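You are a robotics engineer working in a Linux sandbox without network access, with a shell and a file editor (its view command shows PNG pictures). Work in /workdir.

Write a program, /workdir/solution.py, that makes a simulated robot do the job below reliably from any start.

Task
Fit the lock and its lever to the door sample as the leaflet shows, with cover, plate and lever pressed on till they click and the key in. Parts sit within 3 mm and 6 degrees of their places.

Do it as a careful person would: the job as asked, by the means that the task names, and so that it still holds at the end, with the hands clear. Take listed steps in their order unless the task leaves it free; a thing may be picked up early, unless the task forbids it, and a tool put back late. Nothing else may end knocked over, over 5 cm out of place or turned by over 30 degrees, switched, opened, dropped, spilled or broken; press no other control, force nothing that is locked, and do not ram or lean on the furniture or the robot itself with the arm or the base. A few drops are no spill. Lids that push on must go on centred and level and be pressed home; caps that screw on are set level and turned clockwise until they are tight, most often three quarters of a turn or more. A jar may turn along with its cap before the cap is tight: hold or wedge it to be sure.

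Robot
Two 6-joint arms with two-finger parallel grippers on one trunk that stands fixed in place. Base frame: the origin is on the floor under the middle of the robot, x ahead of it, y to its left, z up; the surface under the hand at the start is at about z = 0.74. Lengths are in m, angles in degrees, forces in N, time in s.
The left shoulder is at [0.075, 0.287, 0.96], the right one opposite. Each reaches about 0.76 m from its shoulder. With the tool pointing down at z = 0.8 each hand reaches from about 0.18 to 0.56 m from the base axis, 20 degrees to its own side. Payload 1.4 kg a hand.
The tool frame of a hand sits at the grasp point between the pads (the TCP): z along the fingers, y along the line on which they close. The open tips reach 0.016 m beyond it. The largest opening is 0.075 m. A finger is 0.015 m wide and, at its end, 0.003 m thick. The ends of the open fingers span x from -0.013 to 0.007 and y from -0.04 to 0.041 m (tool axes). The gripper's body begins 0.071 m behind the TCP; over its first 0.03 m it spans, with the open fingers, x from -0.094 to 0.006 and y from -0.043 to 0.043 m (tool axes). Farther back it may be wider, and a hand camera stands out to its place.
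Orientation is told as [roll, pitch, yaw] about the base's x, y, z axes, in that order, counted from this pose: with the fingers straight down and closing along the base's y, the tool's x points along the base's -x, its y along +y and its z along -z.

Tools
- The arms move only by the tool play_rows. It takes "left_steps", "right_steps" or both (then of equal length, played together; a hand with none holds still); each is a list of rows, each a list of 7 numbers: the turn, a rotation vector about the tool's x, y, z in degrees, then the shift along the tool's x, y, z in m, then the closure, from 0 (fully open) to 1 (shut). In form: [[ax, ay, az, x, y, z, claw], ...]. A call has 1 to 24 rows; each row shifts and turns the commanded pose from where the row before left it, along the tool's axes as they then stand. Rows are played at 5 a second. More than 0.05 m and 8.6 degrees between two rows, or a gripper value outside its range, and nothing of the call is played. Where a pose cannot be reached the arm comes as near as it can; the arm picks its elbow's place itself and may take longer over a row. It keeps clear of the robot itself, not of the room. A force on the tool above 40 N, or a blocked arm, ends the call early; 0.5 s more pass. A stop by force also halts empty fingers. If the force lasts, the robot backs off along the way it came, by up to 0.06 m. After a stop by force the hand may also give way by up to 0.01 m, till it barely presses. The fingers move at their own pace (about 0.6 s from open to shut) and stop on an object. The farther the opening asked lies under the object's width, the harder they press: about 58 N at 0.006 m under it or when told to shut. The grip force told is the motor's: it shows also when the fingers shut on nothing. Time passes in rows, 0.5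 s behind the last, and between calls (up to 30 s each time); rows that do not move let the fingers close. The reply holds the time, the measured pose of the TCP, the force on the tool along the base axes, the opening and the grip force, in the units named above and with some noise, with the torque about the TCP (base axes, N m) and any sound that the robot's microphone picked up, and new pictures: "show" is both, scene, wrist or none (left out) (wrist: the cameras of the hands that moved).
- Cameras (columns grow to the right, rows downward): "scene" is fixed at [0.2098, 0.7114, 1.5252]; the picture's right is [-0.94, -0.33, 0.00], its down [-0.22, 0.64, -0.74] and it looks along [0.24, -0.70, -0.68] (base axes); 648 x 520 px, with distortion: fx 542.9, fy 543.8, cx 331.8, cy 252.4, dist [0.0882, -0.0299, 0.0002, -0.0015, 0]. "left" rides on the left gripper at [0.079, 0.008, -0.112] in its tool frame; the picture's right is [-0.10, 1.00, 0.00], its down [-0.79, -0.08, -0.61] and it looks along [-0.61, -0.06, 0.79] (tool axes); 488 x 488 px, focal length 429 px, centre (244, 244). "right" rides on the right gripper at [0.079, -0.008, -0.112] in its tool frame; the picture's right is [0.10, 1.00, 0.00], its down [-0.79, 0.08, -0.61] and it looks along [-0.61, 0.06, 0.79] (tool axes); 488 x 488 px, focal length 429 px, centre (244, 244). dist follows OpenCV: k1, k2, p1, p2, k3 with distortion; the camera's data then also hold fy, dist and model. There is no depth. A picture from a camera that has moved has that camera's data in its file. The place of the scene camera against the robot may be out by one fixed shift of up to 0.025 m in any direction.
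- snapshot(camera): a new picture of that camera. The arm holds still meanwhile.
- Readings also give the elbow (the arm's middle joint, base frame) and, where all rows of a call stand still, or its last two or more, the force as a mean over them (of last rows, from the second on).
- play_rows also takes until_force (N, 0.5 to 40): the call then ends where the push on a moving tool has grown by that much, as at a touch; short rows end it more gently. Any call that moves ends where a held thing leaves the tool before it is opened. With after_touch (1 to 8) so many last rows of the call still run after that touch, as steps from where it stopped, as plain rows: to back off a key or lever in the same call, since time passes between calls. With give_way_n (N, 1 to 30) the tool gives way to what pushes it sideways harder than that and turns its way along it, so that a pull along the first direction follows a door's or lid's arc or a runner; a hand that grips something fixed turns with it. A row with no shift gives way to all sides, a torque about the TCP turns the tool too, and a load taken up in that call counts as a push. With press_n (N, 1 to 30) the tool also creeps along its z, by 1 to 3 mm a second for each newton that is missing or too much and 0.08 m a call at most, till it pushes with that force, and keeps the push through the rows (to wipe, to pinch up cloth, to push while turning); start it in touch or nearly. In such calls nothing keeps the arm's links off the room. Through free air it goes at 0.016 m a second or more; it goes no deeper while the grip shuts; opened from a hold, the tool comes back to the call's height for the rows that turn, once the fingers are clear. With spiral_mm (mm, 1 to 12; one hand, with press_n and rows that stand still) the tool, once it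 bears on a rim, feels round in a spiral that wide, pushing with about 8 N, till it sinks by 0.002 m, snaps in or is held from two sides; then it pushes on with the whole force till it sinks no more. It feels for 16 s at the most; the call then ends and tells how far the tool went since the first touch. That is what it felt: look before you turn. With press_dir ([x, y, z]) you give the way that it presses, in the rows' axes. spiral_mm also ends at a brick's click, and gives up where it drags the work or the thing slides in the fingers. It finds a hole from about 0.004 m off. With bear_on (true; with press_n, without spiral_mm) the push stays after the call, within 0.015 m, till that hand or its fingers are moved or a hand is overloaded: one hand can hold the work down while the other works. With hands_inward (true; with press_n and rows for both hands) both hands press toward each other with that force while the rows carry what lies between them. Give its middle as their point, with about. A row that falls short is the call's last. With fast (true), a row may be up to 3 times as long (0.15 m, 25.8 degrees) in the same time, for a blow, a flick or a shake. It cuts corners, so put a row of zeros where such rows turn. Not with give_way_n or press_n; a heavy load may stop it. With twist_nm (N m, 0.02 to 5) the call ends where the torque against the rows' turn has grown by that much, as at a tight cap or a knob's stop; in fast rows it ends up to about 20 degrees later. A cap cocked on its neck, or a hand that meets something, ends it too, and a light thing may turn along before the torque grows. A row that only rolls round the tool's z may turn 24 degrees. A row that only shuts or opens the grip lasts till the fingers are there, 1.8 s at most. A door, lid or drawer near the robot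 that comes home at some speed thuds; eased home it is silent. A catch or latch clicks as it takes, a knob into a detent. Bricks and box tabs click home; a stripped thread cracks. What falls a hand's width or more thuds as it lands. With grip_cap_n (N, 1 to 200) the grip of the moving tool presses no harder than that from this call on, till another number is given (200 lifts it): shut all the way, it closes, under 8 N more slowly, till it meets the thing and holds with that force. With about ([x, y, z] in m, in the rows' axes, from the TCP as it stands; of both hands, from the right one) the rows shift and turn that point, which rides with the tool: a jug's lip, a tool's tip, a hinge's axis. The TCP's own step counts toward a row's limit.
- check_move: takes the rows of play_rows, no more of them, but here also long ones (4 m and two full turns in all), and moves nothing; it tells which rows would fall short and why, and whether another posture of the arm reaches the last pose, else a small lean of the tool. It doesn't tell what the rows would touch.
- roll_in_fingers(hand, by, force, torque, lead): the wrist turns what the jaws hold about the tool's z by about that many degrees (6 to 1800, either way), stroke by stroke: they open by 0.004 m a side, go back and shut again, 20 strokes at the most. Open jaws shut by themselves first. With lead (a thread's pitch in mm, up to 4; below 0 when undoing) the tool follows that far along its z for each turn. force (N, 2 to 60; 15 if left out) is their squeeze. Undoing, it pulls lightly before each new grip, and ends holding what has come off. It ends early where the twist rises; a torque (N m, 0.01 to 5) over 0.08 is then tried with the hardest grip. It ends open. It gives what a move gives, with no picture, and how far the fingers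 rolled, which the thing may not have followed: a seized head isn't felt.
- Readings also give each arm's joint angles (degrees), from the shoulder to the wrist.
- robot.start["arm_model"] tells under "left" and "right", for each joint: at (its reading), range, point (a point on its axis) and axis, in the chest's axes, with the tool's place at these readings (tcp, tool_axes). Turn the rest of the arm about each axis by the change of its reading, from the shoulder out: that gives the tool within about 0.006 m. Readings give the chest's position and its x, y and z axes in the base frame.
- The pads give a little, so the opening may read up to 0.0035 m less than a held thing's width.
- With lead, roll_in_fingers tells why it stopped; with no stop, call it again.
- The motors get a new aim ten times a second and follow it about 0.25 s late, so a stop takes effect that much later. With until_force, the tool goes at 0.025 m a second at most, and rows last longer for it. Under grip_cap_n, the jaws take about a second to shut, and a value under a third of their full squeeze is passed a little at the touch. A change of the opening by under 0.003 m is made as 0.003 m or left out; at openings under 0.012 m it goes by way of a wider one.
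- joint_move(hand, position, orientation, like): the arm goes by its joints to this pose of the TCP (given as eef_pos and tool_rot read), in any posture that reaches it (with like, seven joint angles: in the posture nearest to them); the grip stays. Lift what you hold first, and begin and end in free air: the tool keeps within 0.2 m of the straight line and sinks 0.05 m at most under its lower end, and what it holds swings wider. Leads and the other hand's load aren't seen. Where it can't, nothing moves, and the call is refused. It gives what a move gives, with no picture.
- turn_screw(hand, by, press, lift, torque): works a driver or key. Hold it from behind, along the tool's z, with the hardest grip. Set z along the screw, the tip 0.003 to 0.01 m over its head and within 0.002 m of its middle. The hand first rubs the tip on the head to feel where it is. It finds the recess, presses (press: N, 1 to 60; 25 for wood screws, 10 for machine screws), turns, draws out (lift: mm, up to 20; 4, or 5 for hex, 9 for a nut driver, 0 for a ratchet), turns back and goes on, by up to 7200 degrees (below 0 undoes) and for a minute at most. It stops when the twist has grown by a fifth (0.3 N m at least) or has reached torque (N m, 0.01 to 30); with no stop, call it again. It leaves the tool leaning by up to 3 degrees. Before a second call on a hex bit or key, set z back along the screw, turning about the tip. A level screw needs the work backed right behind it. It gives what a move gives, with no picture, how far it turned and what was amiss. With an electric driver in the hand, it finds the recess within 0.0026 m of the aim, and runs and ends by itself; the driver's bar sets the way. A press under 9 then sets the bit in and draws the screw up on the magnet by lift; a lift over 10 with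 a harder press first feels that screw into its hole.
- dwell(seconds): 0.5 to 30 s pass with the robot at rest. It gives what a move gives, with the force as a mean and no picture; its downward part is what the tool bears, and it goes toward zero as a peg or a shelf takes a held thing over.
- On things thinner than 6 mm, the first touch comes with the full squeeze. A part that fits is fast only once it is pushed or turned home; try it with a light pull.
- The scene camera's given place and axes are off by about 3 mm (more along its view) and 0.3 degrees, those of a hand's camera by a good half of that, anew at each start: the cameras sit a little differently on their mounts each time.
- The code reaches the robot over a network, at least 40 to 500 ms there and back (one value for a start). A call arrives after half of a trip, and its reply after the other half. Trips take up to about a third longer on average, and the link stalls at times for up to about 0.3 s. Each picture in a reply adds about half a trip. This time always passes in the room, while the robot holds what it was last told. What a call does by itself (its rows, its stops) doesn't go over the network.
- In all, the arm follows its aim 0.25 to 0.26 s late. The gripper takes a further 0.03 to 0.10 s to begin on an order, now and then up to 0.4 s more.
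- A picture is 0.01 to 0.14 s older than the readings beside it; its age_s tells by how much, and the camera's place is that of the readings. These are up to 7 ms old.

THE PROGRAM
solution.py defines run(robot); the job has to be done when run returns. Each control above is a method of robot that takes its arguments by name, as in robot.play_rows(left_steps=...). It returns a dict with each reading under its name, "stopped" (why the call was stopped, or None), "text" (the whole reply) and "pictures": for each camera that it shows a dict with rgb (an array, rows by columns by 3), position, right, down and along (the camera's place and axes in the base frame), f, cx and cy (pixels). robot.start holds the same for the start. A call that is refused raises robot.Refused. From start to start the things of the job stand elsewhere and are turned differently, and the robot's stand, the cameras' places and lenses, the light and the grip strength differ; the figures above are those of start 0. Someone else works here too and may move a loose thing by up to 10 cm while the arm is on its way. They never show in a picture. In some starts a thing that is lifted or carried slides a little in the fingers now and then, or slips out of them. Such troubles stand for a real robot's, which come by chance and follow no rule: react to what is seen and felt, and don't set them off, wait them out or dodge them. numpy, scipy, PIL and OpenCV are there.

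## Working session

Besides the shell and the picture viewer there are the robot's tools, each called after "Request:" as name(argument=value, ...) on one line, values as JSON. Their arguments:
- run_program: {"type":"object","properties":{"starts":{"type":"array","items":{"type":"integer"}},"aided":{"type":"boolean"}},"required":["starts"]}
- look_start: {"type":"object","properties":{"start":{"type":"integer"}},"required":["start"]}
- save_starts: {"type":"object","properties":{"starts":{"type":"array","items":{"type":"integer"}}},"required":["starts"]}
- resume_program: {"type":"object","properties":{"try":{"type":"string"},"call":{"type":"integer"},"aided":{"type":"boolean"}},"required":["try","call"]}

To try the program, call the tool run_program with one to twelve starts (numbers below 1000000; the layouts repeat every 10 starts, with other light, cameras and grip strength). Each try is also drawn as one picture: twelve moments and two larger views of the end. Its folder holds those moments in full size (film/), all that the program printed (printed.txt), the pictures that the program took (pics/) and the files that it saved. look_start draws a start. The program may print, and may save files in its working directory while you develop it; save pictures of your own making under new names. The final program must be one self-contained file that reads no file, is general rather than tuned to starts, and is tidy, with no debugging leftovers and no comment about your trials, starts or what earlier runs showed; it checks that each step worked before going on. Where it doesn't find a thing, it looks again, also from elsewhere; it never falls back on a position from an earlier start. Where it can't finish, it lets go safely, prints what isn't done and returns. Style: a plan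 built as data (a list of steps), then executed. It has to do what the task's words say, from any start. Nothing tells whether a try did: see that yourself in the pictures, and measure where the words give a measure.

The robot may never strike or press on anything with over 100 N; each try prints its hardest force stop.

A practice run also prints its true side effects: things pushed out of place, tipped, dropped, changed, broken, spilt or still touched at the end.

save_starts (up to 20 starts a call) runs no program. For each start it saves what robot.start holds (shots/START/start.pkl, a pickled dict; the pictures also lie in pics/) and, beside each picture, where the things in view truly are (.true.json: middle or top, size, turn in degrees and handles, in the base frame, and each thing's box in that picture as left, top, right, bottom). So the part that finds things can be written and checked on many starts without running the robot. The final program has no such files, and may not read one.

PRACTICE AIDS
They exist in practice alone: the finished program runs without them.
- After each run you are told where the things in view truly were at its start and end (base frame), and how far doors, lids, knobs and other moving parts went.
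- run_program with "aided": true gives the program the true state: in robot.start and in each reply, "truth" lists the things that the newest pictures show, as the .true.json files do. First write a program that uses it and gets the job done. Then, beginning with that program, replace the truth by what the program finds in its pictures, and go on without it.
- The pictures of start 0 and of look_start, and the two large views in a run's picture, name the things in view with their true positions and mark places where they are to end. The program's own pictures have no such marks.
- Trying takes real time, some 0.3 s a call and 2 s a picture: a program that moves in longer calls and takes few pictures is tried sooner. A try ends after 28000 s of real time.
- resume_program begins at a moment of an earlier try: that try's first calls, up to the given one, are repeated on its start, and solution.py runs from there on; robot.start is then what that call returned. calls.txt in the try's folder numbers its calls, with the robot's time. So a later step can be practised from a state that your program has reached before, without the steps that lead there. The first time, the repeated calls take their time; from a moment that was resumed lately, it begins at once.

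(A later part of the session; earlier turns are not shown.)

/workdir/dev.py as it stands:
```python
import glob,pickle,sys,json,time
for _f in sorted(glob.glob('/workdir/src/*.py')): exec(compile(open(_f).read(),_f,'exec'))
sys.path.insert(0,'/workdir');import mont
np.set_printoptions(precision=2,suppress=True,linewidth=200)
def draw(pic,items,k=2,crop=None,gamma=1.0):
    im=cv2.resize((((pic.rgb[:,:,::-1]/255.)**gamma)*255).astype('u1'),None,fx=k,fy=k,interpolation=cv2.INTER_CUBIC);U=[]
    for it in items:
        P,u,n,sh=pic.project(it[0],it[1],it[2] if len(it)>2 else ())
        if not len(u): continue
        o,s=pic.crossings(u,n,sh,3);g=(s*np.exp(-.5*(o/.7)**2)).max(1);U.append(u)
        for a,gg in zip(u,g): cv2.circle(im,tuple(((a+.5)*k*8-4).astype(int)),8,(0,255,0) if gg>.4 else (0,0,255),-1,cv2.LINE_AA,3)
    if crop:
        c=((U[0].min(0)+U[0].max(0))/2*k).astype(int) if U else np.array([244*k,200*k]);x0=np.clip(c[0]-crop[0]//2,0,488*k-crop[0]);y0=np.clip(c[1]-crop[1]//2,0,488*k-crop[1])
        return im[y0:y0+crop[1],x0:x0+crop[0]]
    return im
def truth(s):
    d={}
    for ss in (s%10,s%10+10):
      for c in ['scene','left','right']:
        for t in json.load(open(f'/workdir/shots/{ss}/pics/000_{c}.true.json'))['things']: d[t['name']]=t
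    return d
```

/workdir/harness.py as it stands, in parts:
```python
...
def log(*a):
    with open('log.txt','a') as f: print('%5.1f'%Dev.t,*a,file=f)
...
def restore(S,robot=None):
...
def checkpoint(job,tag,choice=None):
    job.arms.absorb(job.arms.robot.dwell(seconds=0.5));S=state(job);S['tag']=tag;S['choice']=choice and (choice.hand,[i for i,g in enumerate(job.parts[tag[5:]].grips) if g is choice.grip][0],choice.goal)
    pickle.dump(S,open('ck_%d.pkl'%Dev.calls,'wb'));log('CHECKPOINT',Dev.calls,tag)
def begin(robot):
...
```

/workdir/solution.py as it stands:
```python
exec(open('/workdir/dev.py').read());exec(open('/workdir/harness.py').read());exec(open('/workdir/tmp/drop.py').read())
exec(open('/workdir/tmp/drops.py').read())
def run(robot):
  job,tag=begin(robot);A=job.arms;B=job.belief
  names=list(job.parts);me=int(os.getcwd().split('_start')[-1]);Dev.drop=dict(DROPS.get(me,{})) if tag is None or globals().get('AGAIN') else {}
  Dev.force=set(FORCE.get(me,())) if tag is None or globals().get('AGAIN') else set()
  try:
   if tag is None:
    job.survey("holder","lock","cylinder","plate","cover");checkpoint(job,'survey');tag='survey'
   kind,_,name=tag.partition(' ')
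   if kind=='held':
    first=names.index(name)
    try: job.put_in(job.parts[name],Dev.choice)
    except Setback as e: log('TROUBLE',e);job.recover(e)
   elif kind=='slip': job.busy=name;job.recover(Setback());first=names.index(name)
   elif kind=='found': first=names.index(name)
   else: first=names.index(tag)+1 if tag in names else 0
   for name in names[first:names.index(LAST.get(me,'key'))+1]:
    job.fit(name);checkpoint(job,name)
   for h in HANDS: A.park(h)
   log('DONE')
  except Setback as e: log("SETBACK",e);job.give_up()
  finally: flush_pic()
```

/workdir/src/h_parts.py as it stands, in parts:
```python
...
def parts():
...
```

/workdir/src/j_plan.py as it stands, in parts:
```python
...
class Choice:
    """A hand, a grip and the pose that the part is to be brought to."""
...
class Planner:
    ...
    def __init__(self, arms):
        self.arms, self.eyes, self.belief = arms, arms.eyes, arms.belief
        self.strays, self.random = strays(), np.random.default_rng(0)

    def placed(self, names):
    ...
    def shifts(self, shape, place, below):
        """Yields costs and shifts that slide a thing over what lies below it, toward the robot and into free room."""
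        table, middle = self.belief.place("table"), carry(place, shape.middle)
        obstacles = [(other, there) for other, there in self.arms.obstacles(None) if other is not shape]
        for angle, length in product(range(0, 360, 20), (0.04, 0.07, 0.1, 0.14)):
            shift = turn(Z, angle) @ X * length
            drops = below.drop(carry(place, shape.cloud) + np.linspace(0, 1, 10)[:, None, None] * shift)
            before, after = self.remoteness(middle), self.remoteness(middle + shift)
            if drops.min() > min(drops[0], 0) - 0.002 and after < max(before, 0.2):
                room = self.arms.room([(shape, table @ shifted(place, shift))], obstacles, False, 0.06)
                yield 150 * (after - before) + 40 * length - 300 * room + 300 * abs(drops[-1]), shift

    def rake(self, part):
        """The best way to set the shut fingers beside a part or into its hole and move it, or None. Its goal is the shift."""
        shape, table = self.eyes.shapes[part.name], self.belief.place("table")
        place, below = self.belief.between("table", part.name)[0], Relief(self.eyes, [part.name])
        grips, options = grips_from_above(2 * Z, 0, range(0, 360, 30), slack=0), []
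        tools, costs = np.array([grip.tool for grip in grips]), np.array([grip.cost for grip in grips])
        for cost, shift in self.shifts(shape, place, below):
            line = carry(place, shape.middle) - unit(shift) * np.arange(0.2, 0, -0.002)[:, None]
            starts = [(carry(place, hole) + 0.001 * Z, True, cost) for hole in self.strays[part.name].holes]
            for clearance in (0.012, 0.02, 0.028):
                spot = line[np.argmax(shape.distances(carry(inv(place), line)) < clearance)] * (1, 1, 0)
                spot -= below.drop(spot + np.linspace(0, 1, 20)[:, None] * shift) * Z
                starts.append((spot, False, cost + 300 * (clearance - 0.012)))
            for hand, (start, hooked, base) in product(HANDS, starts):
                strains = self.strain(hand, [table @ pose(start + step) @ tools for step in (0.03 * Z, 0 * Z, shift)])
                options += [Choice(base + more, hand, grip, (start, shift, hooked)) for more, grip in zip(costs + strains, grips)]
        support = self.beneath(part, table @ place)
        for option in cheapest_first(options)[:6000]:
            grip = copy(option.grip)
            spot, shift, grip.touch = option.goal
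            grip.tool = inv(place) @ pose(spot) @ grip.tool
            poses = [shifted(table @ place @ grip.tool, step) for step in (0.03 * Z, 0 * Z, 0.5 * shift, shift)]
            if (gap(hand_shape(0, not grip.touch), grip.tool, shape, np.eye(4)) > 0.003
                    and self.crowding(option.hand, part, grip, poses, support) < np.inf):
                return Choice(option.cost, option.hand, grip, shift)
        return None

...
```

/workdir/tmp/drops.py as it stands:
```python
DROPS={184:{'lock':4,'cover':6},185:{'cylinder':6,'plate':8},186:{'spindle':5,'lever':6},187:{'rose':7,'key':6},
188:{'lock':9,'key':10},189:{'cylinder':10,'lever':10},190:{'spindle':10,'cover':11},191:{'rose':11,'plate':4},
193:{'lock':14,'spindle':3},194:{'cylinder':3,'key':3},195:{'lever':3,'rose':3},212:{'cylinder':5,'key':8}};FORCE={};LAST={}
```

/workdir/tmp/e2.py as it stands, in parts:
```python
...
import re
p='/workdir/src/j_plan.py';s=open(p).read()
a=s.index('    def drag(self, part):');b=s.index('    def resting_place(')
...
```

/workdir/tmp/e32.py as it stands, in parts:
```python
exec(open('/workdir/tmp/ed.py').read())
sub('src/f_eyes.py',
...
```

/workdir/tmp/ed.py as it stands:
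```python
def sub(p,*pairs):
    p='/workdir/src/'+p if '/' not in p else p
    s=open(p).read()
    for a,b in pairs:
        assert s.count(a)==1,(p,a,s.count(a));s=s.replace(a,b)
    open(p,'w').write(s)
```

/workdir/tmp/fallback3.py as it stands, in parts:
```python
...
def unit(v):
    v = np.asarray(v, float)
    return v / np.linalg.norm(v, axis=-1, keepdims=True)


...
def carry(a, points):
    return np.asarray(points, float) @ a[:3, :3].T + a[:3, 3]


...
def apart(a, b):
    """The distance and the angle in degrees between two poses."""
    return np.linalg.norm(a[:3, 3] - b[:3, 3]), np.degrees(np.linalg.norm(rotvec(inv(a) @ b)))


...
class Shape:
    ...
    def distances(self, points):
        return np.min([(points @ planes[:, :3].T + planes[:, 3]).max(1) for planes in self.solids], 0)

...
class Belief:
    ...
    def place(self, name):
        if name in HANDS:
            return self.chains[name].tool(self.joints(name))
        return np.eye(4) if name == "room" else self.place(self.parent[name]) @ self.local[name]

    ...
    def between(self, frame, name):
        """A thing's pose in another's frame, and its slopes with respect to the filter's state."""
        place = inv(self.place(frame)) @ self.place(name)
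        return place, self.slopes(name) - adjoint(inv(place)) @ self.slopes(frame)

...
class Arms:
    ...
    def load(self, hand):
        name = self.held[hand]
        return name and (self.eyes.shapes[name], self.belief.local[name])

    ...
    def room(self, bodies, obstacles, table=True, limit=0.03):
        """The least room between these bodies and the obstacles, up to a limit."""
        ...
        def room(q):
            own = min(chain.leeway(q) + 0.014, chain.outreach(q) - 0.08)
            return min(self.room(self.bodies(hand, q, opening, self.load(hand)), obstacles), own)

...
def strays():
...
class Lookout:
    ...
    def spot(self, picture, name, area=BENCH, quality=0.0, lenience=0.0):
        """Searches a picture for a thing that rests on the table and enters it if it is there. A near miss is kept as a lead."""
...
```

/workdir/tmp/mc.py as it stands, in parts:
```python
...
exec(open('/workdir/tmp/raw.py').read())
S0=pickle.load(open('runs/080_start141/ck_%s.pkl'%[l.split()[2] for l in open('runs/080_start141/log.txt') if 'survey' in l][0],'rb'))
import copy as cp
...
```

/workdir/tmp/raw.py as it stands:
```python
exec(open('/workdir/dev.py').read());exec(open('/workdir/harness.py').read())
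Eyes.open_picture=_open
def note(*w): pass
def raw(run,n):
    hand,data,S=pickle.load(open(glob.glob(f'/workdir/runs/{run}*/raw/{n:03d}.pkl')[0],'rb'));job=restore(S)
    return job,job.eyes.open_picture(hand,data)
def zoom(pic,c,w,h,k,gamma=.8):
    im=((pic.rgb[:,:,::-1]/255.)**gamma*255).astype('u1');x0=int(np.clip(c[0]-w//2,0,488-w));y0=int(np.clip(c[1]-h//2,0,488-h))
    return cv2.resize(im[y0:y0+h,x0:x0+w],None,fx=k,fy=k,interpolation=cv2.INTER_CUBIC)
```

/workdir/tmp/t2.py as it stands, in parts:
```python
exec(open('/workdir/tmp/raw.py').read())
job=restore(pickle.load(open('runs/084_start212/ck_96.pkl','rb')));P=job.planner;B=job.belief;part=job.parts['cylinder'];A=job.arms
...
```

View /workdir/runs/084_start212/film.png

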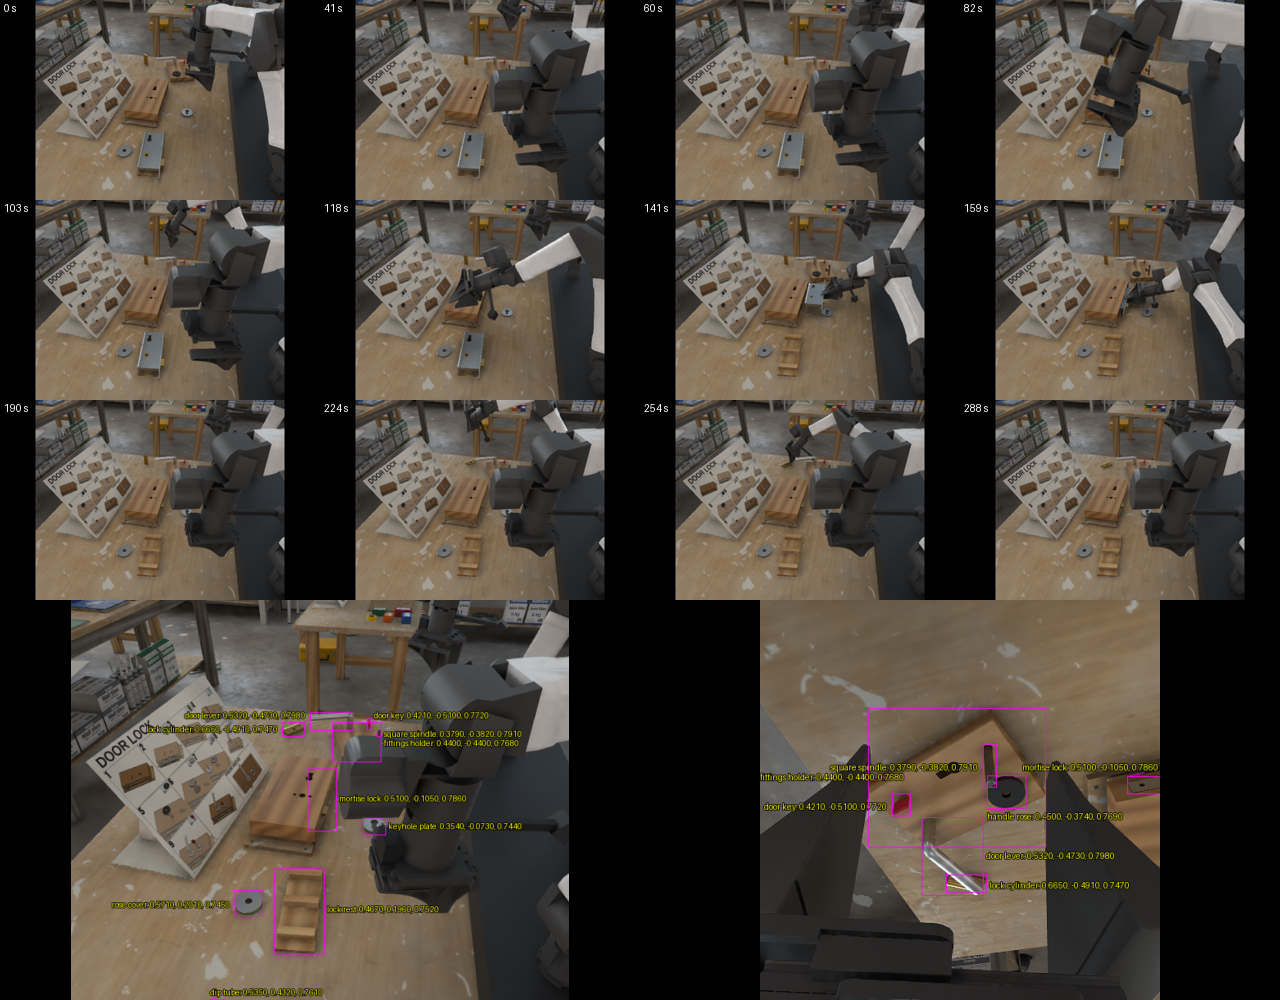

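```bash
cd /workdir; grep -h -E "RAKE|HUNT" runs/084_start{194,189}/log.txt | cut -c1-150; sed -n '/^def begin/,$p' harness.py | cut -c1-260; cat > tmp/t3.py <<'EOF'
exec(open('/workdir/tmp/raw.py').read())
import glob
for f in sorted(glob.glob('runs/0[5-8]*_start*/log.txt')):
    L=open(f).read().split('\n')
    for i,l in enumerate(L):
        if 'RAKE' in l and 'CHECKPOINT' in L[i-1]:
            ck=L[i-1].split()[2];p=f.replace('log.txt','ck_%s.pkl'%ck)
            try:
                job=restore(pickle.load(open(p,'rb')));name=l.split()[2];r=job.planner.rake(job.parts[name])
                tool=r.grip.tool;d=job.eyes.shapes[name].distances(carry(tool,0.015*Z)[None])[0]
                print(f[5:17],ck,name,'was',' '.join(l.split()[5:9])[:22],'now',np.round(r.goal*1000),'tipdist %.0f'%(d*1000),np.round((job.belief.place(name)@tool)[:3,2],2))
            except Exception as e: print(f[5:17],ck,'ERR',str(e)[:50])
EOF
OMP_NUM_THREADS=1 python tmp/t3.py
```

```text
198.3 HUNT cylinder [ 632.8 -356.3   34.4] [-0.1 -0.1 10. ] merit 148 q 0.61 clear 3 afloat 0.2 proof 1.4 None
698.4 HUNT key [ 256.1 -385.3    3.1] [-10.   -0.2   0.1] merit 159 q 0.72 clear 3 afloat 0.1 proof 1.0 None
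198.1 HUNT cylinder [ 480.8 -307.7    6. ] [-9.9  1.6  0. ] merit 163 q 0.74 clear 3 afloat -1.2 proof 0.9 None
203.8 RAKE cylinder right -10.968779926338954 [-131.6   47.9    0. ] [ -0.2   0.9 -10. ]
249.9 HUNT cylinder [ 357.8 -295.9    6.3] [-9.9  1.6  0.1] merit 131 q 0.71 clear 3 afloat -1.0 proof 0.5 None
612.8 HUNT lever [ 613.4 -319.3    8.6] [ 0.  10.   0.1] merit 155 q 0.71 clear 3 afloat -1.1 proof 1.0 None
def begin(robot):
    spy=Spy(robot)
    if robot.start['time_s']>0:
        me=os.getcwd().split('_start')[-1];f=[l for l in open('/workdir/resume.txt').read().split() if '_start'+me+'/' in l][-1];S=pickle.load(open('/workdir/runs/'+f,'rb'));job=restore(S,spy);c=S.get('choice');Dev.choice=c and Choice(0,c[0],job.parts[S['tag']
    Dev.start={k:v for k,v in robot.start.items() if k!='pictures'};Dev.start['pictures']={h:{k:v for k,v in robot.start['pictures'][h].items() if k!='rgb'} for h in HANDS}
    Dev.job=Fitter(spy);return Dev.job,None
Fit.__repr__=lambda self:"%.2f/%d" % (self.quality, self.count) + ("" if self.holes is None else "/%.2f" % self.holes)
059_start105 44 lock was [ -6.9 -39.4 0. now [-140.    0.    0.] tipdist 1 [ 0.56  0.   -0.83]
059_start105 62 lock was [ 30.6 -25.7 0. now [-70. 121.   0.] tipdist 1 [ 0.56  0.   -0.83]
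059_start105 158 ERR 'NoneType' object has no attribute 'grip'
059_start105 181 lock was [ 12.2 -68.9 0. now [-38.  14.   0.] tipdist 2 [ 0.6  -0.35 -0.72]
071_start115 36 lock was [ -24.3 -137.9 0. now [-140.    0.    0.] tipdist 2 [ 0.81  0.   -0.58]
071_start115 56 ERR 'NoneType' object has no attribute 'grip'
071_start115 81 ERR 'NoneType' object has no attribute 'grip'
071_start115 105 ERR 'NoneType' object has no attribute 'grip'
071_start115 132 ERR 'NoneType' object has no attribute 'grip'
071_start115 157 ERR 'NoneType' object has no attribute 'grip'
076_start146 45 lock was [-107.2 90. 0. ] now [-107.   90.    0.] tipdist -1 [ 0.42 -0.25 -0.87]
079_start146 45 lock was [-30.6 -25.7 0. ] now [-31. -26.   0.] tipdist -2 [-0.05  0.07 -1.  ]
084_start189 85 cylinder was [-131.6 47.9 0. ] now [-107.   90.    0.] tipdist 28 [-0.02  0.09 -1.  ]
084_start212 96 cylinder was [20. 34.6 0. ] now [20. 35.  0.] tipdist 9 [ 0.63 -0.   -0.78]
```

```bash
cd /workdir; echo "084_start189/ck_85.pkl" >> resume.txt; echo "DROPS={};FORCE={};LAST={189:'cylinder'}" > tmp/drops.py
```

```text
(no output)
```

Request:
resume_program(try="084_start189", call=85)

```text
start 189: the program ran to its end; ended at 545 s after 143 calls; force stops 0; side effects: none; picture: runs/085_start189/film.png
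truly, at the start (base frame, m): mortise lock middle [0.617, 0.296, 0.771], turned -73.0 degrees; lock cylinder middle [0.466, -0.273, 0.774], turned 47.0 degrees; square spindle middle [0.42, -0.342, 0.791], turned -94.0 degrees; handle rose middle [0.489, -0.362, 0.769], turned -94.0 degrees; door key middle [0.411, -0.476, 0.772], turned -94.0 degrees; rose cover middle [0.346, 0.144, 0.745], turned -120.0 degrees; keyhole plate middle [0.362, 0.005, 0.744], turned -51.0 degrees; door lever middle [0.527, -0.485, 0.798], turned -94.0 degrees; fittings holder middle [0.455, -0.419, 0.768], turned -94.0 degrees
truly, at the end (base frame, m): mortise lock middle [0.51, -0.055, 0.786], turned -90.0 degrees; lock cylinder middle [0.491, -0.298, 0.747], turned -84.0 degrees; square spindle middle [0.421, -0.342, 0.791], turned -95.0 degrees; handle rose middle [0.489, -0.362, 0.769], turned -94.0 degrees; door key middle [0.411, -0.477, 0.772], turned -94.0 degrees; rose cover middle [0.346, 0.144, 0.745], turned -120.0 degrees; keyhole plate middle [0.362, 0.005, 0.744], turned -51.0 degrees; door lever middle [0.527, -0.486, 0.798], turned -94.0 degrees; fittings holder middle [0.455, -0.42, 0.768], turned -94.0 degrees; drain grate middle [0.431, 0.485, 0.76], turned -90.0 degrees; grate rest middle [0.431, 0.485, 0.749], turned -90.0 degrees; dip tube middle [0.535, 0.482, 0.761], turned -90.0 degrees
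Setback: the cylinder could not be fitted from where it lay.
Setback: the cylinder could not be fitted from where it lay.
Setback: the cylinder could not be fitted from where it lay.
Setback: the cylinder could not be fitted from where it lay.
Setback: the cylinder could not be fitted from where it lay.
Setback: the cylinder could not be fitted from where it lay.
Setback: the cylinder could not be fitted from where it lay.
```

```bash
cd /workdir; grep -E "RAKE|HUNT|raked|TAKE" runs/085_start189/log.txt | cut -c1-140; grep -E "raked" runs/084_start189/log.txt; ls runs/085_start189/dbg | head -30 | tr '\n' ' '
```

```text
  0.0 RAKE cylinder right -14.321238824937572 [-107.2   90.     0. ] [ -0.2   0.9 -10. ]
223.5   raked [-115.6   96.3    0.6]
251.0 HUNT cylinder [ 481.  -308.5    6.3] [-9.9  1.6 -0.1] merit 119 q 0.74 clear 3 afloat -1.0 proof 1.2 None
256.5 RAKE cylinder right -14.439024307118775 [-107.2   90.     0. ] [ -0.2   0.9 -10. ]
274.4   raked [-117.1   96.4    0.1]
301.9 HUNT cylinder [ 480.8 -308.7    6.5] [-9.9  1.4 -0.1] merit 125 q 0.76 clear 3 afloat -1.0 proof 1.2 None
307.0 RAKE cylinder right -14.53704634218089 [-107.2   90.     0. ] [ -0.2   0.9 -10. ]
324.8   raked [-117.1   95.5    0.9]
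352.4 HUNT cylinder [ 480.8 -308.8    6.4] [-9.9  1.5 -0.1] merit 122 q 0.74 clear 3 afloat -1.0 proof 1.2 None
357.7 RAKE cylinder right -14.541044604440419 [-107.2   90.     0. ] [ -0.2   0.9 -10. ]
375.7   raked [-117.2   94.1    0.6]
403.1 HUNT cylinder [ 481.1 -309.1    5.7] [-9.9  1.5 -0.1] merit 132 q 0.78 clear 3 afloat -1.8 proof 1.2 None
408.5 RAKE cylinder right -14.51158820912097 [-107.2   90.     0. ] [ -0.2   0.9 -10. ]
426.4   raked [-117.5   95.8    1.9]
453.8 HUNT cylinder [ 481.2 -308.8    5.8] [-9.9  1.4 -0.1] merit 128 q 0.77 clear 3 afloat -1.7 proof 1.2 None
459.4 RAKE cylinder right -14.515903326262816 [-107.2   90.     0. ] [ -0.2   0.9 -10. ]
477.3   raked [-117.6   94.2    1.5]
504.6 HUNT cylinder [ 481.2 -308.9    5.8] [-9.9  1.4 -0.1] merit 129 q 0.76 clear 3 afloat -1.7 proof 1.2 None
510.0 RAKE cylinder right -14.512833799324646 [-107.2   90.     0. ] [ -0.2   0.9 -10. ]
529.9   raked [-116.9   94.5    1.3]
222.3   raked [-137.4   51.8    2. ]
025.jpg 026.jpg 027.jpg 028.jpg 029.jpg 030.jpg 031.jpg 032.jpg 033.jpg 034.jpg 035.jpg 036.jpg 037.jpg 038.jpg 039.jpg 040.jpg 041.jpg 042.jpg 043.jpg 044.jpg 045.jpg 046.jpg 047.jpg 048.jpg 049.jpg 050.jpg 051.jpg 052.jpg 053.jpg 054.jpg 
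```

```bash
cd /workdir; cat > tmp/t2.py <<'EOF'
exec(open('/workdir/tmp/raw.py').read())
job=restore(pickle.load(open('runs/084_start189/ck_85.pkl','rb')));B=job.belief
for k in range(3):
    r=job.planner.rake(job.parts['cylinder']);print(r and (np.round(r.goal*1000),'tip',np.round(carry(B.between('table','cylinder')[0]@r.grip.tool,0.016*Z)*1000)))
EOF
OMP_NUM_THREADS=1 python tmp/t2.py | head -1
cat > tmp/e1.py <<'EOF'
exec(open('tmp/ed.py').read())
sub('src/j_plan.py',
('''                starts.append((spot, False, cost + 300 * (clearance - 0.012)))
''','''                if spot[2] < carry(place, shape.middle)[2] + 0.001:
                    starts.append((spot, False, cost + 500 * (clearance - 0.012)))
'''),
('''        self.strays, self.random = strays(), np.random.default_rng(0)
''','''        self.strays, self.random, self.rakes = strays(), np.random.default_rng(0), []
'''),
('''        """Yields costs and shifts that slide a thing over what lies below it, toward the robot and into free room."""
''','''        """Yields costs and shifts that slide a thing over what lies below it, toward the robot and into free room.

        Ways along which it was raked before without getting away from here are left out.
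        """
'''),
('''            if drops.min() > min(drops[0], 0) - 0.002 and after < max(before, 0.2):
''','''            futile = any(apart(there, place)[0] < 0.015 and way @ unit(shift) > 0.9 for there, way in self.rakes)
            if drops.min() > min(drops[0], 0) - 0.002 and after < max(before, 0.2) and not futile:
'''),
('''                return Choice(option.cost, option.hand, grip, shift)
''','''                self.rakes.append((place, unit(shift)))
                return Choice(option.cost, option.hand, grip, shift)
'''))
EOF
python tmp/e1.py; OMP_NUM_THREADS=1 python tmp/t2.py; OMP_NUM_THREADS=1 python tmp/t3.py
```

```text
(array([-107.,   90.,    0.]), 'tip', array([ 521., -336.,   32.]))
(array([-132.,   48.,    0.]), 'tip', array([ 528., -320.,    3.]))
(array([38., 14.,  0.]), 'tip', array([ 438., -318.,    2.]))
None
059_start105 44 lock was [ -6.9 -39.4 0. now [-140.    0.    0.] tipdist 1 [ 0.56  0.   -0.83]
059_start105 62 lock was [ 30.6 -25.7 0. now [-70. 121.   0.] tipdist 1 [ 0.56  0.   -0.83]
059_start105 158 ERR 'NoneType' object has no attribute 'grip'
059_start105 181 lock was [ 12.2 -68.9 0. now [-38.  14.   0.] tipdist 2 [ 0.6  -0.35 -0.72]
071_start115 36 lock was [ -24.3 -137.9 0. now [-140.    0.    0.] tipdist 2 [ 0.81  0.   -0.58]
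071_start115 56 ERR 'NoneType' object has no attribute 'grip'
071_start115 81 ERR 'NoneType' object has no attribute 'grip'
071_start115 105 ERR 'NoneType' object has no attribute 'grip'
071_start115 132 ERR 'NoneType' object has no attribute 'grip'
071_start115 157 ERR 'NoneType' object has no attribute 'grip'
076_start146 45 lock was [-107.2 90. 0. ] now [-107.   90.    0.] tipdist -1 [ 0.42 -0.25 -0.87]
079_start146 45 lock was [-30.6 -25.7 0. ] now [-31. -26.   0.] tipdist -2 [-0.05  0.07 -1.  ]
084_start189 85 cylinder was [-131.6 47.9 0. ] now [-132.   48.    0.] tipdist 12 [-0.02  0.09 -1.  ]
084_start212 96 cylinder was [20. 34.6 0. ] now [20. 35.  0.] tipdist 9 [ 0.63 -0.   -0.78]
085_start189 107 cylinder was [-107.2 90. 0. ] now [-132.   48.    0.] tipdist 12 [-0.02  0.09 -1.  ]
085_start189 128 cylinder was [-107.2 90. 0. ] now [-132.   48.    0.] tipdist 12 [-0.02  0.09 -1.  ]
085_start189 149 cylinder was [-107.2 90. 0. ] now [-132.   48.    0.] tipdist 12 [-0.02  0.09 -1.  ]
085_start189 170 cylinder was [-107.2 90. 0. ] now [-132.   48.    0.] tipdist 12 [-0.02  0.09 -1.  ]
085_start189 191 cylinder was [-107.2 90. 0. ] now [-132.   48.    0.] tipdist 12 [-0.02  0.09 -1.  ]
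085_start189 212 cylinder was [-107.2 90. 0. ] now [-132.   48.    0.] tipdist 12 [-0.02  0.09 -1.  ]
```

```bash
cd /workdir; cat > tmp/e1.py <<'EOF'
exec(open('tmp/ed.py').read())
sub('src/j_plan.py',
('''        Ways along which it was raked before without getting away from here are left out.
''','''        Ways along which it was raked before without getting away from here cost more.
'''),
('''            futile = any(apart(''','''            futile = sum(apart('''),
(''' and after < max(before, 0.2) and not futile:''',''' and after < max(before, 0.2):'''),
('''300 * abs(drops[-1]), shift''','''300 * abs(drops[-1]) + 20 * futile, shift'''))
EOF
python tmp/e1.py; grep -n "def hunt" -A48 src/i_search.py | cut -c1-170 | grep -v "note("
```

```text
187:    def hunt(self, name, stray, homes):
188-        """Searches for a part that may lie anyhow: round where it was, at what looks like it, and ever farther off."""
189-        table, kept = self.belief.place("table"), [self.belief.between("table", name)[0]]
190-        homes = [*homes, ("table", kept[0])]
191-        last = target = carry(kept[0], stray.shape.middle) * (1, 1, 0) + 0.02 * Z
192-        self.eyes.shapes.pop(name, None)
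193-        self.belief.loosen("holder", spread((1.5, 1.5, 0), (0, 0, 1)))
194-        hunt = Hunt(self.eyes, name, stray, max(last[0] + 0.07, 0.68))
195-        views = self.viewpoints(carry(table, target), 0.05)
196-        seen, leads, line = np.zeros(len(self.SPOTS)), [], None
197-        for count in [3] + [2] * 15:
198-            for hand, view in islice(views, count):
199-                picture = self.view_from(hand, view)
200-                if "rest" in self.eyes.shapes:
201-                    self.eyes.see(picture, "rest", (spread(0.5, 0.3), spread((8, 8, 0.1), (0.1, 0.1, 5))), 0.58, 80)
202-                hunt.add(picture)
203-                seen += self.sights(hand, view, self.SPOTS)
204-            sighting = hunt.best(hunt.guesses(target) + kept, homes) if hunt.views else Sighting(np.eye(4))
205-            middle = carry(sighting.place, stray.shape.middle)
207-            repeats = sum(np.linalg.norm(middle - lead) < 0.03 for lead in leads)
208-            if sighting.fitting() and sighting.proof > 0.5 - 0.15 * repeats:
209-                return self.enter(name, stray, sighting)
210-            if sighting.promising() and repeats < 3 + 2 * sighting.fitting():
211-                leads.append(middle)
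212-                aim, kept = middle, [sighting.place]
213-            else:
214-                least = np.argmin(seen + 4 * np.linalg.norm(self.SPOTS[:, :2] - last[:2], axis=1))
215-                seen[least] += 0.5
216-                aim, kept = carry(inv(table), self.SPOTS[least]), []
217-            if np.linalg.norm(aim - target) > 0.03 or sighting.fitting() and line is None:
218-                line = (table @ sighting.place)[:3, 2] if sighting.fitting() else None
219-                target, views = aim, self.viewpoints(carry(table, aim), 0.02 if kept else 0.06, line)
220-        raise Hopeless("the %s is lost" % name)
221-
222-    def enter(self, name, stray, sighting):
223-        """Takes a sighting into the belief. A rest that the part would lie in must have been knocked away."""
224-        place = shifted(sighting.place, -sighting.afloat * Z)
225-        if place[:3, 2] @ (0.3, 0, 1) < 0:
226-            place = place @ stray.reversal
227-        self.eyes.add(name, stray.shape, *(sighting.home or ("table", place)), spread(1.5, 2))
228-        self.strayed.add(name)
229-        if "rest" in self.eyes.shapes and gap(stray.shape, place, self.eyes.shapes["rest"], self.belief.local["rest"]) < -0.004:
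230-            del self.eyes.shapes["rest"]
```

```bash
cd /workdir; python - <<'EOF'
import glob,re
import numpy as np
# real slips: when (relative to the take) and where found
for f in sorted(glob.glob('runs/0[4-8]*_start*/log.txt')):
    L=open(f).read().split('\n');take=None;held=False;drop=False
    for i,l in enumerate(L):
        w=l.split()
        if len(w)<2: continue
        if w[1]=='closed': take=float(w[0]);held=False;drop=False
        if 'CHECKPOINT' in l and 'held' in l: held=True
        if w[1]=='DROP': drop=True
        if 'slipped out' in l and not drop and take:
            h=[x for x in L[i:i+60] if 'HUNT' in x]
            print(f[5:17],w[3],'%.0fs'%(float(w[0])-take),'carry' if held else 'lift',re.sub(r'\s+',' ',h[0].split('HUNT')[1].split('merit')[0])[:60] if h else '')
EOF
```

```text
040_start64/ lever 4s lift 
042_start72/ lock 6s carry 
042_start74/ cylinder 2s lift 
042_start75/ lever 3s lift 
042_start81/ plate 2s lift 
042_start82/ lock 7s carry 
044_start43/ spindle 254s carry  spindle [514.8 -16.8 58.5] [ 0. 0. 10.] 
044_start46/ lock 14s lift  lock [ 214.3 -299.7 77.6] [-1.3 6.1 -7.8] 
058_start92/ lock 6s carry  lock [444.8 210.3 30.8] [-0.1 -0. 10. ] 
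058_start92/ rose 3s lift  rose [ 465.8 -365.2 29.2] [ 0. 0.1 10. ] 
063_start115 lock 3s lift  lock [671.2 232.4 17.4] [-5.4 -1. -8.4] 
063_start118 cylinder 5s lift  cylinder [281. -67.8 7.3] [9.9 1.6 0.1] 
063_start122 cylinder 2s lift  cylinder [ 691.1 -489.4 34.7] [-0.1 0. 10. ] 
063_start122 plate 8s carry  plate [366.2 -87. 4.7] [-0.1 0.1 10. ] 
063_start124 lock 3s lift  lock [541.4 234.7 32.6] [-0.5 -0. 10. ] 
063_start124 lock 8s carry  lock [416.3 9.9 40.9] [-2. -3.2 -9.2] 
063_start124 cover 6s carry  cover [439.5 304.1 4.9] [ 0.1 0.1 10. ] 
063_start125 cylinder 2s lift  cylinder [ 383.4 -399.8 33.5] [ 0. 0. 10.] 
064_start118 cylinder 5s lift  cylinder [ 271.1 -120.9 7.1] [-9.9 1.2 -0. ] 
071_start115 lock 3s lift  lock [682.7 224. 31.8] [-0.4 -0. 10. ] 
074_start130 cylinder 2s lift  cylinder [ 270. -302.6 34.1] [ 0. -0. 10.] 
074_start136 plate 6s carry  plate [299.6 -10.5 3.3] [ 0.1 0.1 10. ] 
076_start146 lock 9s carry  lock [608.6 187.2 43.3] [-0.5 -3.1 -9.5] 
082_start182 plate 2s lift  plate [353.8 -67.1 5.1] [-0. 0. 10.] 
083_start181 cylinder 2s lift  cylinder [ 255.6 -302.2 33.3] [-0. -0.1 10. ] 
084_start184 cover 1s lift  cover [381.8 370.7 5.2] [ 0.1 -0.1 10. ] 
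```

```bash
cd /workdir && ls && wc -l src/*.py && cat build.py && cat head.txt && python tmp/t2.py 2>&1 | tail -20
```

```text
__pycache__
build.py
dev.py
harness.py
head.txt
kin.py
mont.py
pics
plot.py
resume.txt
resume_full.txt
runs
shots
solution.py
src
start0
tmp
    92 src/a_geom.py
   195 src/b_shape.py
   229 src/c_models.py
   230 src/d_vision.py
   226 src/e_belief.py
   143 src/f_eyes.py
   340 src/g_arms.py
   104 src/h_parts.py
   286 src/h_search_fallen.py
   230 src/i_search.py
   329 src/j_plan.py
   571 src/k_job.py
    29 src/z_main.py
  3004 total
import glob,re,ast
s=open('/workdir/head.txt').read()+''.join(open(f).read() for f in sorted(glob.glob('/workdir/src/*.py')))
s=re.sub(r'\n\ndef (note|mark)\(\*what\):\n    pass\n','',s)
s=re.sub(r'(?m)^ *(note|mark)\(.*\n','',s)
s=re.sub(r' as trouble:\n(?!.*trouble)',':\n',s)
ast.parse(s);open('/workdir/solution.py','w').write(s)
print(len(s.splitlines()),'lines; longest',max(map(len,s.splitlines())))
"""Fits a mortise lock, its cylinder, spindle, rose, cover, keyhole plate, lever and key to a door sample.

The things are found by drawing their shapes onto the hand cameras' pictures. A Kalman filter keeps
their poses together with the arms' errors. The steps of the job are listed in PLAN at the end.
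"""

(array([-132.,   48.,    0.]), 'tip', array([ 528., -320.,    3.]))
(array([38., 14.,  0.]), 'tip', array([ 438., -318.,    2.]))
(array([-132.,   48.,    0.]), 'tip', array([ 528., -320.,    3.]))
```

```bash
cd /workdir && diff -r tmp/src_ctx17 src | head -200
```

```text
diff -r tmp/src_ctx17/h_parts.py src/h_parts.py
24,25c24,25
< def grips_from_above(point, width, azimuths, cost=0.0, slack=14):
<     """Grips with level closing that bring the fingertips' lowest corner down to a point."""
---
> def grips_from_above(point, width, azimuths, cost=0.0, slack=14, ahead=0.0):
>     """Grips with level closing that bring the fingertips' lowest corner down to a point, `ahead` of it per degree of lean."""
31c31
<             place = np.add(point, turn(Z, azimuth) @ X * -2 * np.sign(lean + 5)) - axes @ corner
---
>             place = np.add(point, turn(Z, azimuth) @ X * (ahead * lean - 2 * np.sign(lean + 5))) - axes @ corner
82,83c82,84
<              grips_from_above((0, -3, -10.5), 17, (90, 270)) + grips_from_above((0, -8, -10.5), 33, (0, 180), 3)
<              + grips_from_above((0, -1, -10.5), 17, (80, 100, 260, 280), 6),
---
>              grips_from_above((0, -3, -10.5), 17, (90,), ahead=0.08) + grips_from_above((0, -3, -10.5), 17, (270,))
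>              + grips_from_above((0, -8, -10.5), 33, (0, 180), 3)
>              + grips_from_above((0, -1, -10.5), 17, (80, 100, 260, 280), 6, ahead=0.04),
diff -r tmp/src_ctx17/j_plan.py src/j_plan.py
24c24
<         self.strays, self.random = strays(), np.random.default_rng(0)
---
>         self.strays, self.random, self.rakes = strays(), np.random.default_rng(0), []
266c266,269
<         """Yields costs and shifts that slide a thing over what lies below it, toward the robot and into free room."""
---
>         """Yields costs and shifts that slide a thing over what lies below it, toward the robot and into free room.
> 
>         Ways along which it was raked before without getting away from here cost more.
>         """
272a276
>             futile = sum(apart(there, place)[0] < 0.015 and way @ unit(shift) > 0.9 for there, way in self.rakes)
275c279
<                 yield 150 * (after - before) + 40 * length - 300 * room + 300 * abs(drops[-1]), shift
---
>                 yield 150 * (after - before) + 40 * length - 300 * room + 300 * abs(drops[-1]) + 20 * futile, shift
285,288c289,295
<             spot = line[np.argmax(shape.distances(carry(inv(place), line)) < 0.012)] * (1, 1, 0)
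<             spot -= below.drop(spot + np.linspace(0, 1, 20)[:, None] * shift) * Z
<             holes = [(carry(place, hole) + 0.001 * Z, True) for hole in self.strays[part.name].holes]
<             for hand, (start, hooked) in product(HANDS, [(spot, False), *holes]):
---
>             starts = [(carry(place, hole) + 0.001 * Z, True, cost) for hole in self.strays[part.name].holes]
>             for clearance in (0.012, 0.02, 0.028):
>                 spot = line[np.argmax(shape.distances(carry(inv(place), line)) < clearance)] * (1, 1, 0)
>                 spot -= below.drop(spot + np.linspace(0, 1, 20)[:, None] * shift) * Z
>                 if spot[2] < carry(place, shape.middle)[2] + 0.001:
>                     starts.append((spot, False, cost + 500 * (clearance - 0.012)))
>             for hand, (start, hooked, base) in product(HANDS, starts):
290c297
<                 options += [Choice(cost + more, hand, grip, (start, shift, hooked)) for more, grip in zip(costs + strains, grips)]
---
>                 options += [Choice(base + more, hand, grip, (start, shift, hooked)) for more, grip in zip(costs + strains, grips)]
292c299
<         for option in cheapest_first(options)[:3000]:
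---
>         for option in cheapest_first(options)[:6000]:
298a306
>                 self.rakes.append((place, unit(shift)))
diff -r tmp/src_ctx17/k_job.py src/k_job.py
48a49
>                 print("Setback: %s." % setback)
470c471
<             if height < part.snap + 0.0015:
---
>             if height < part.snap + (0.0045 if stalls > 2 and not part.snap else 0.0015):
```

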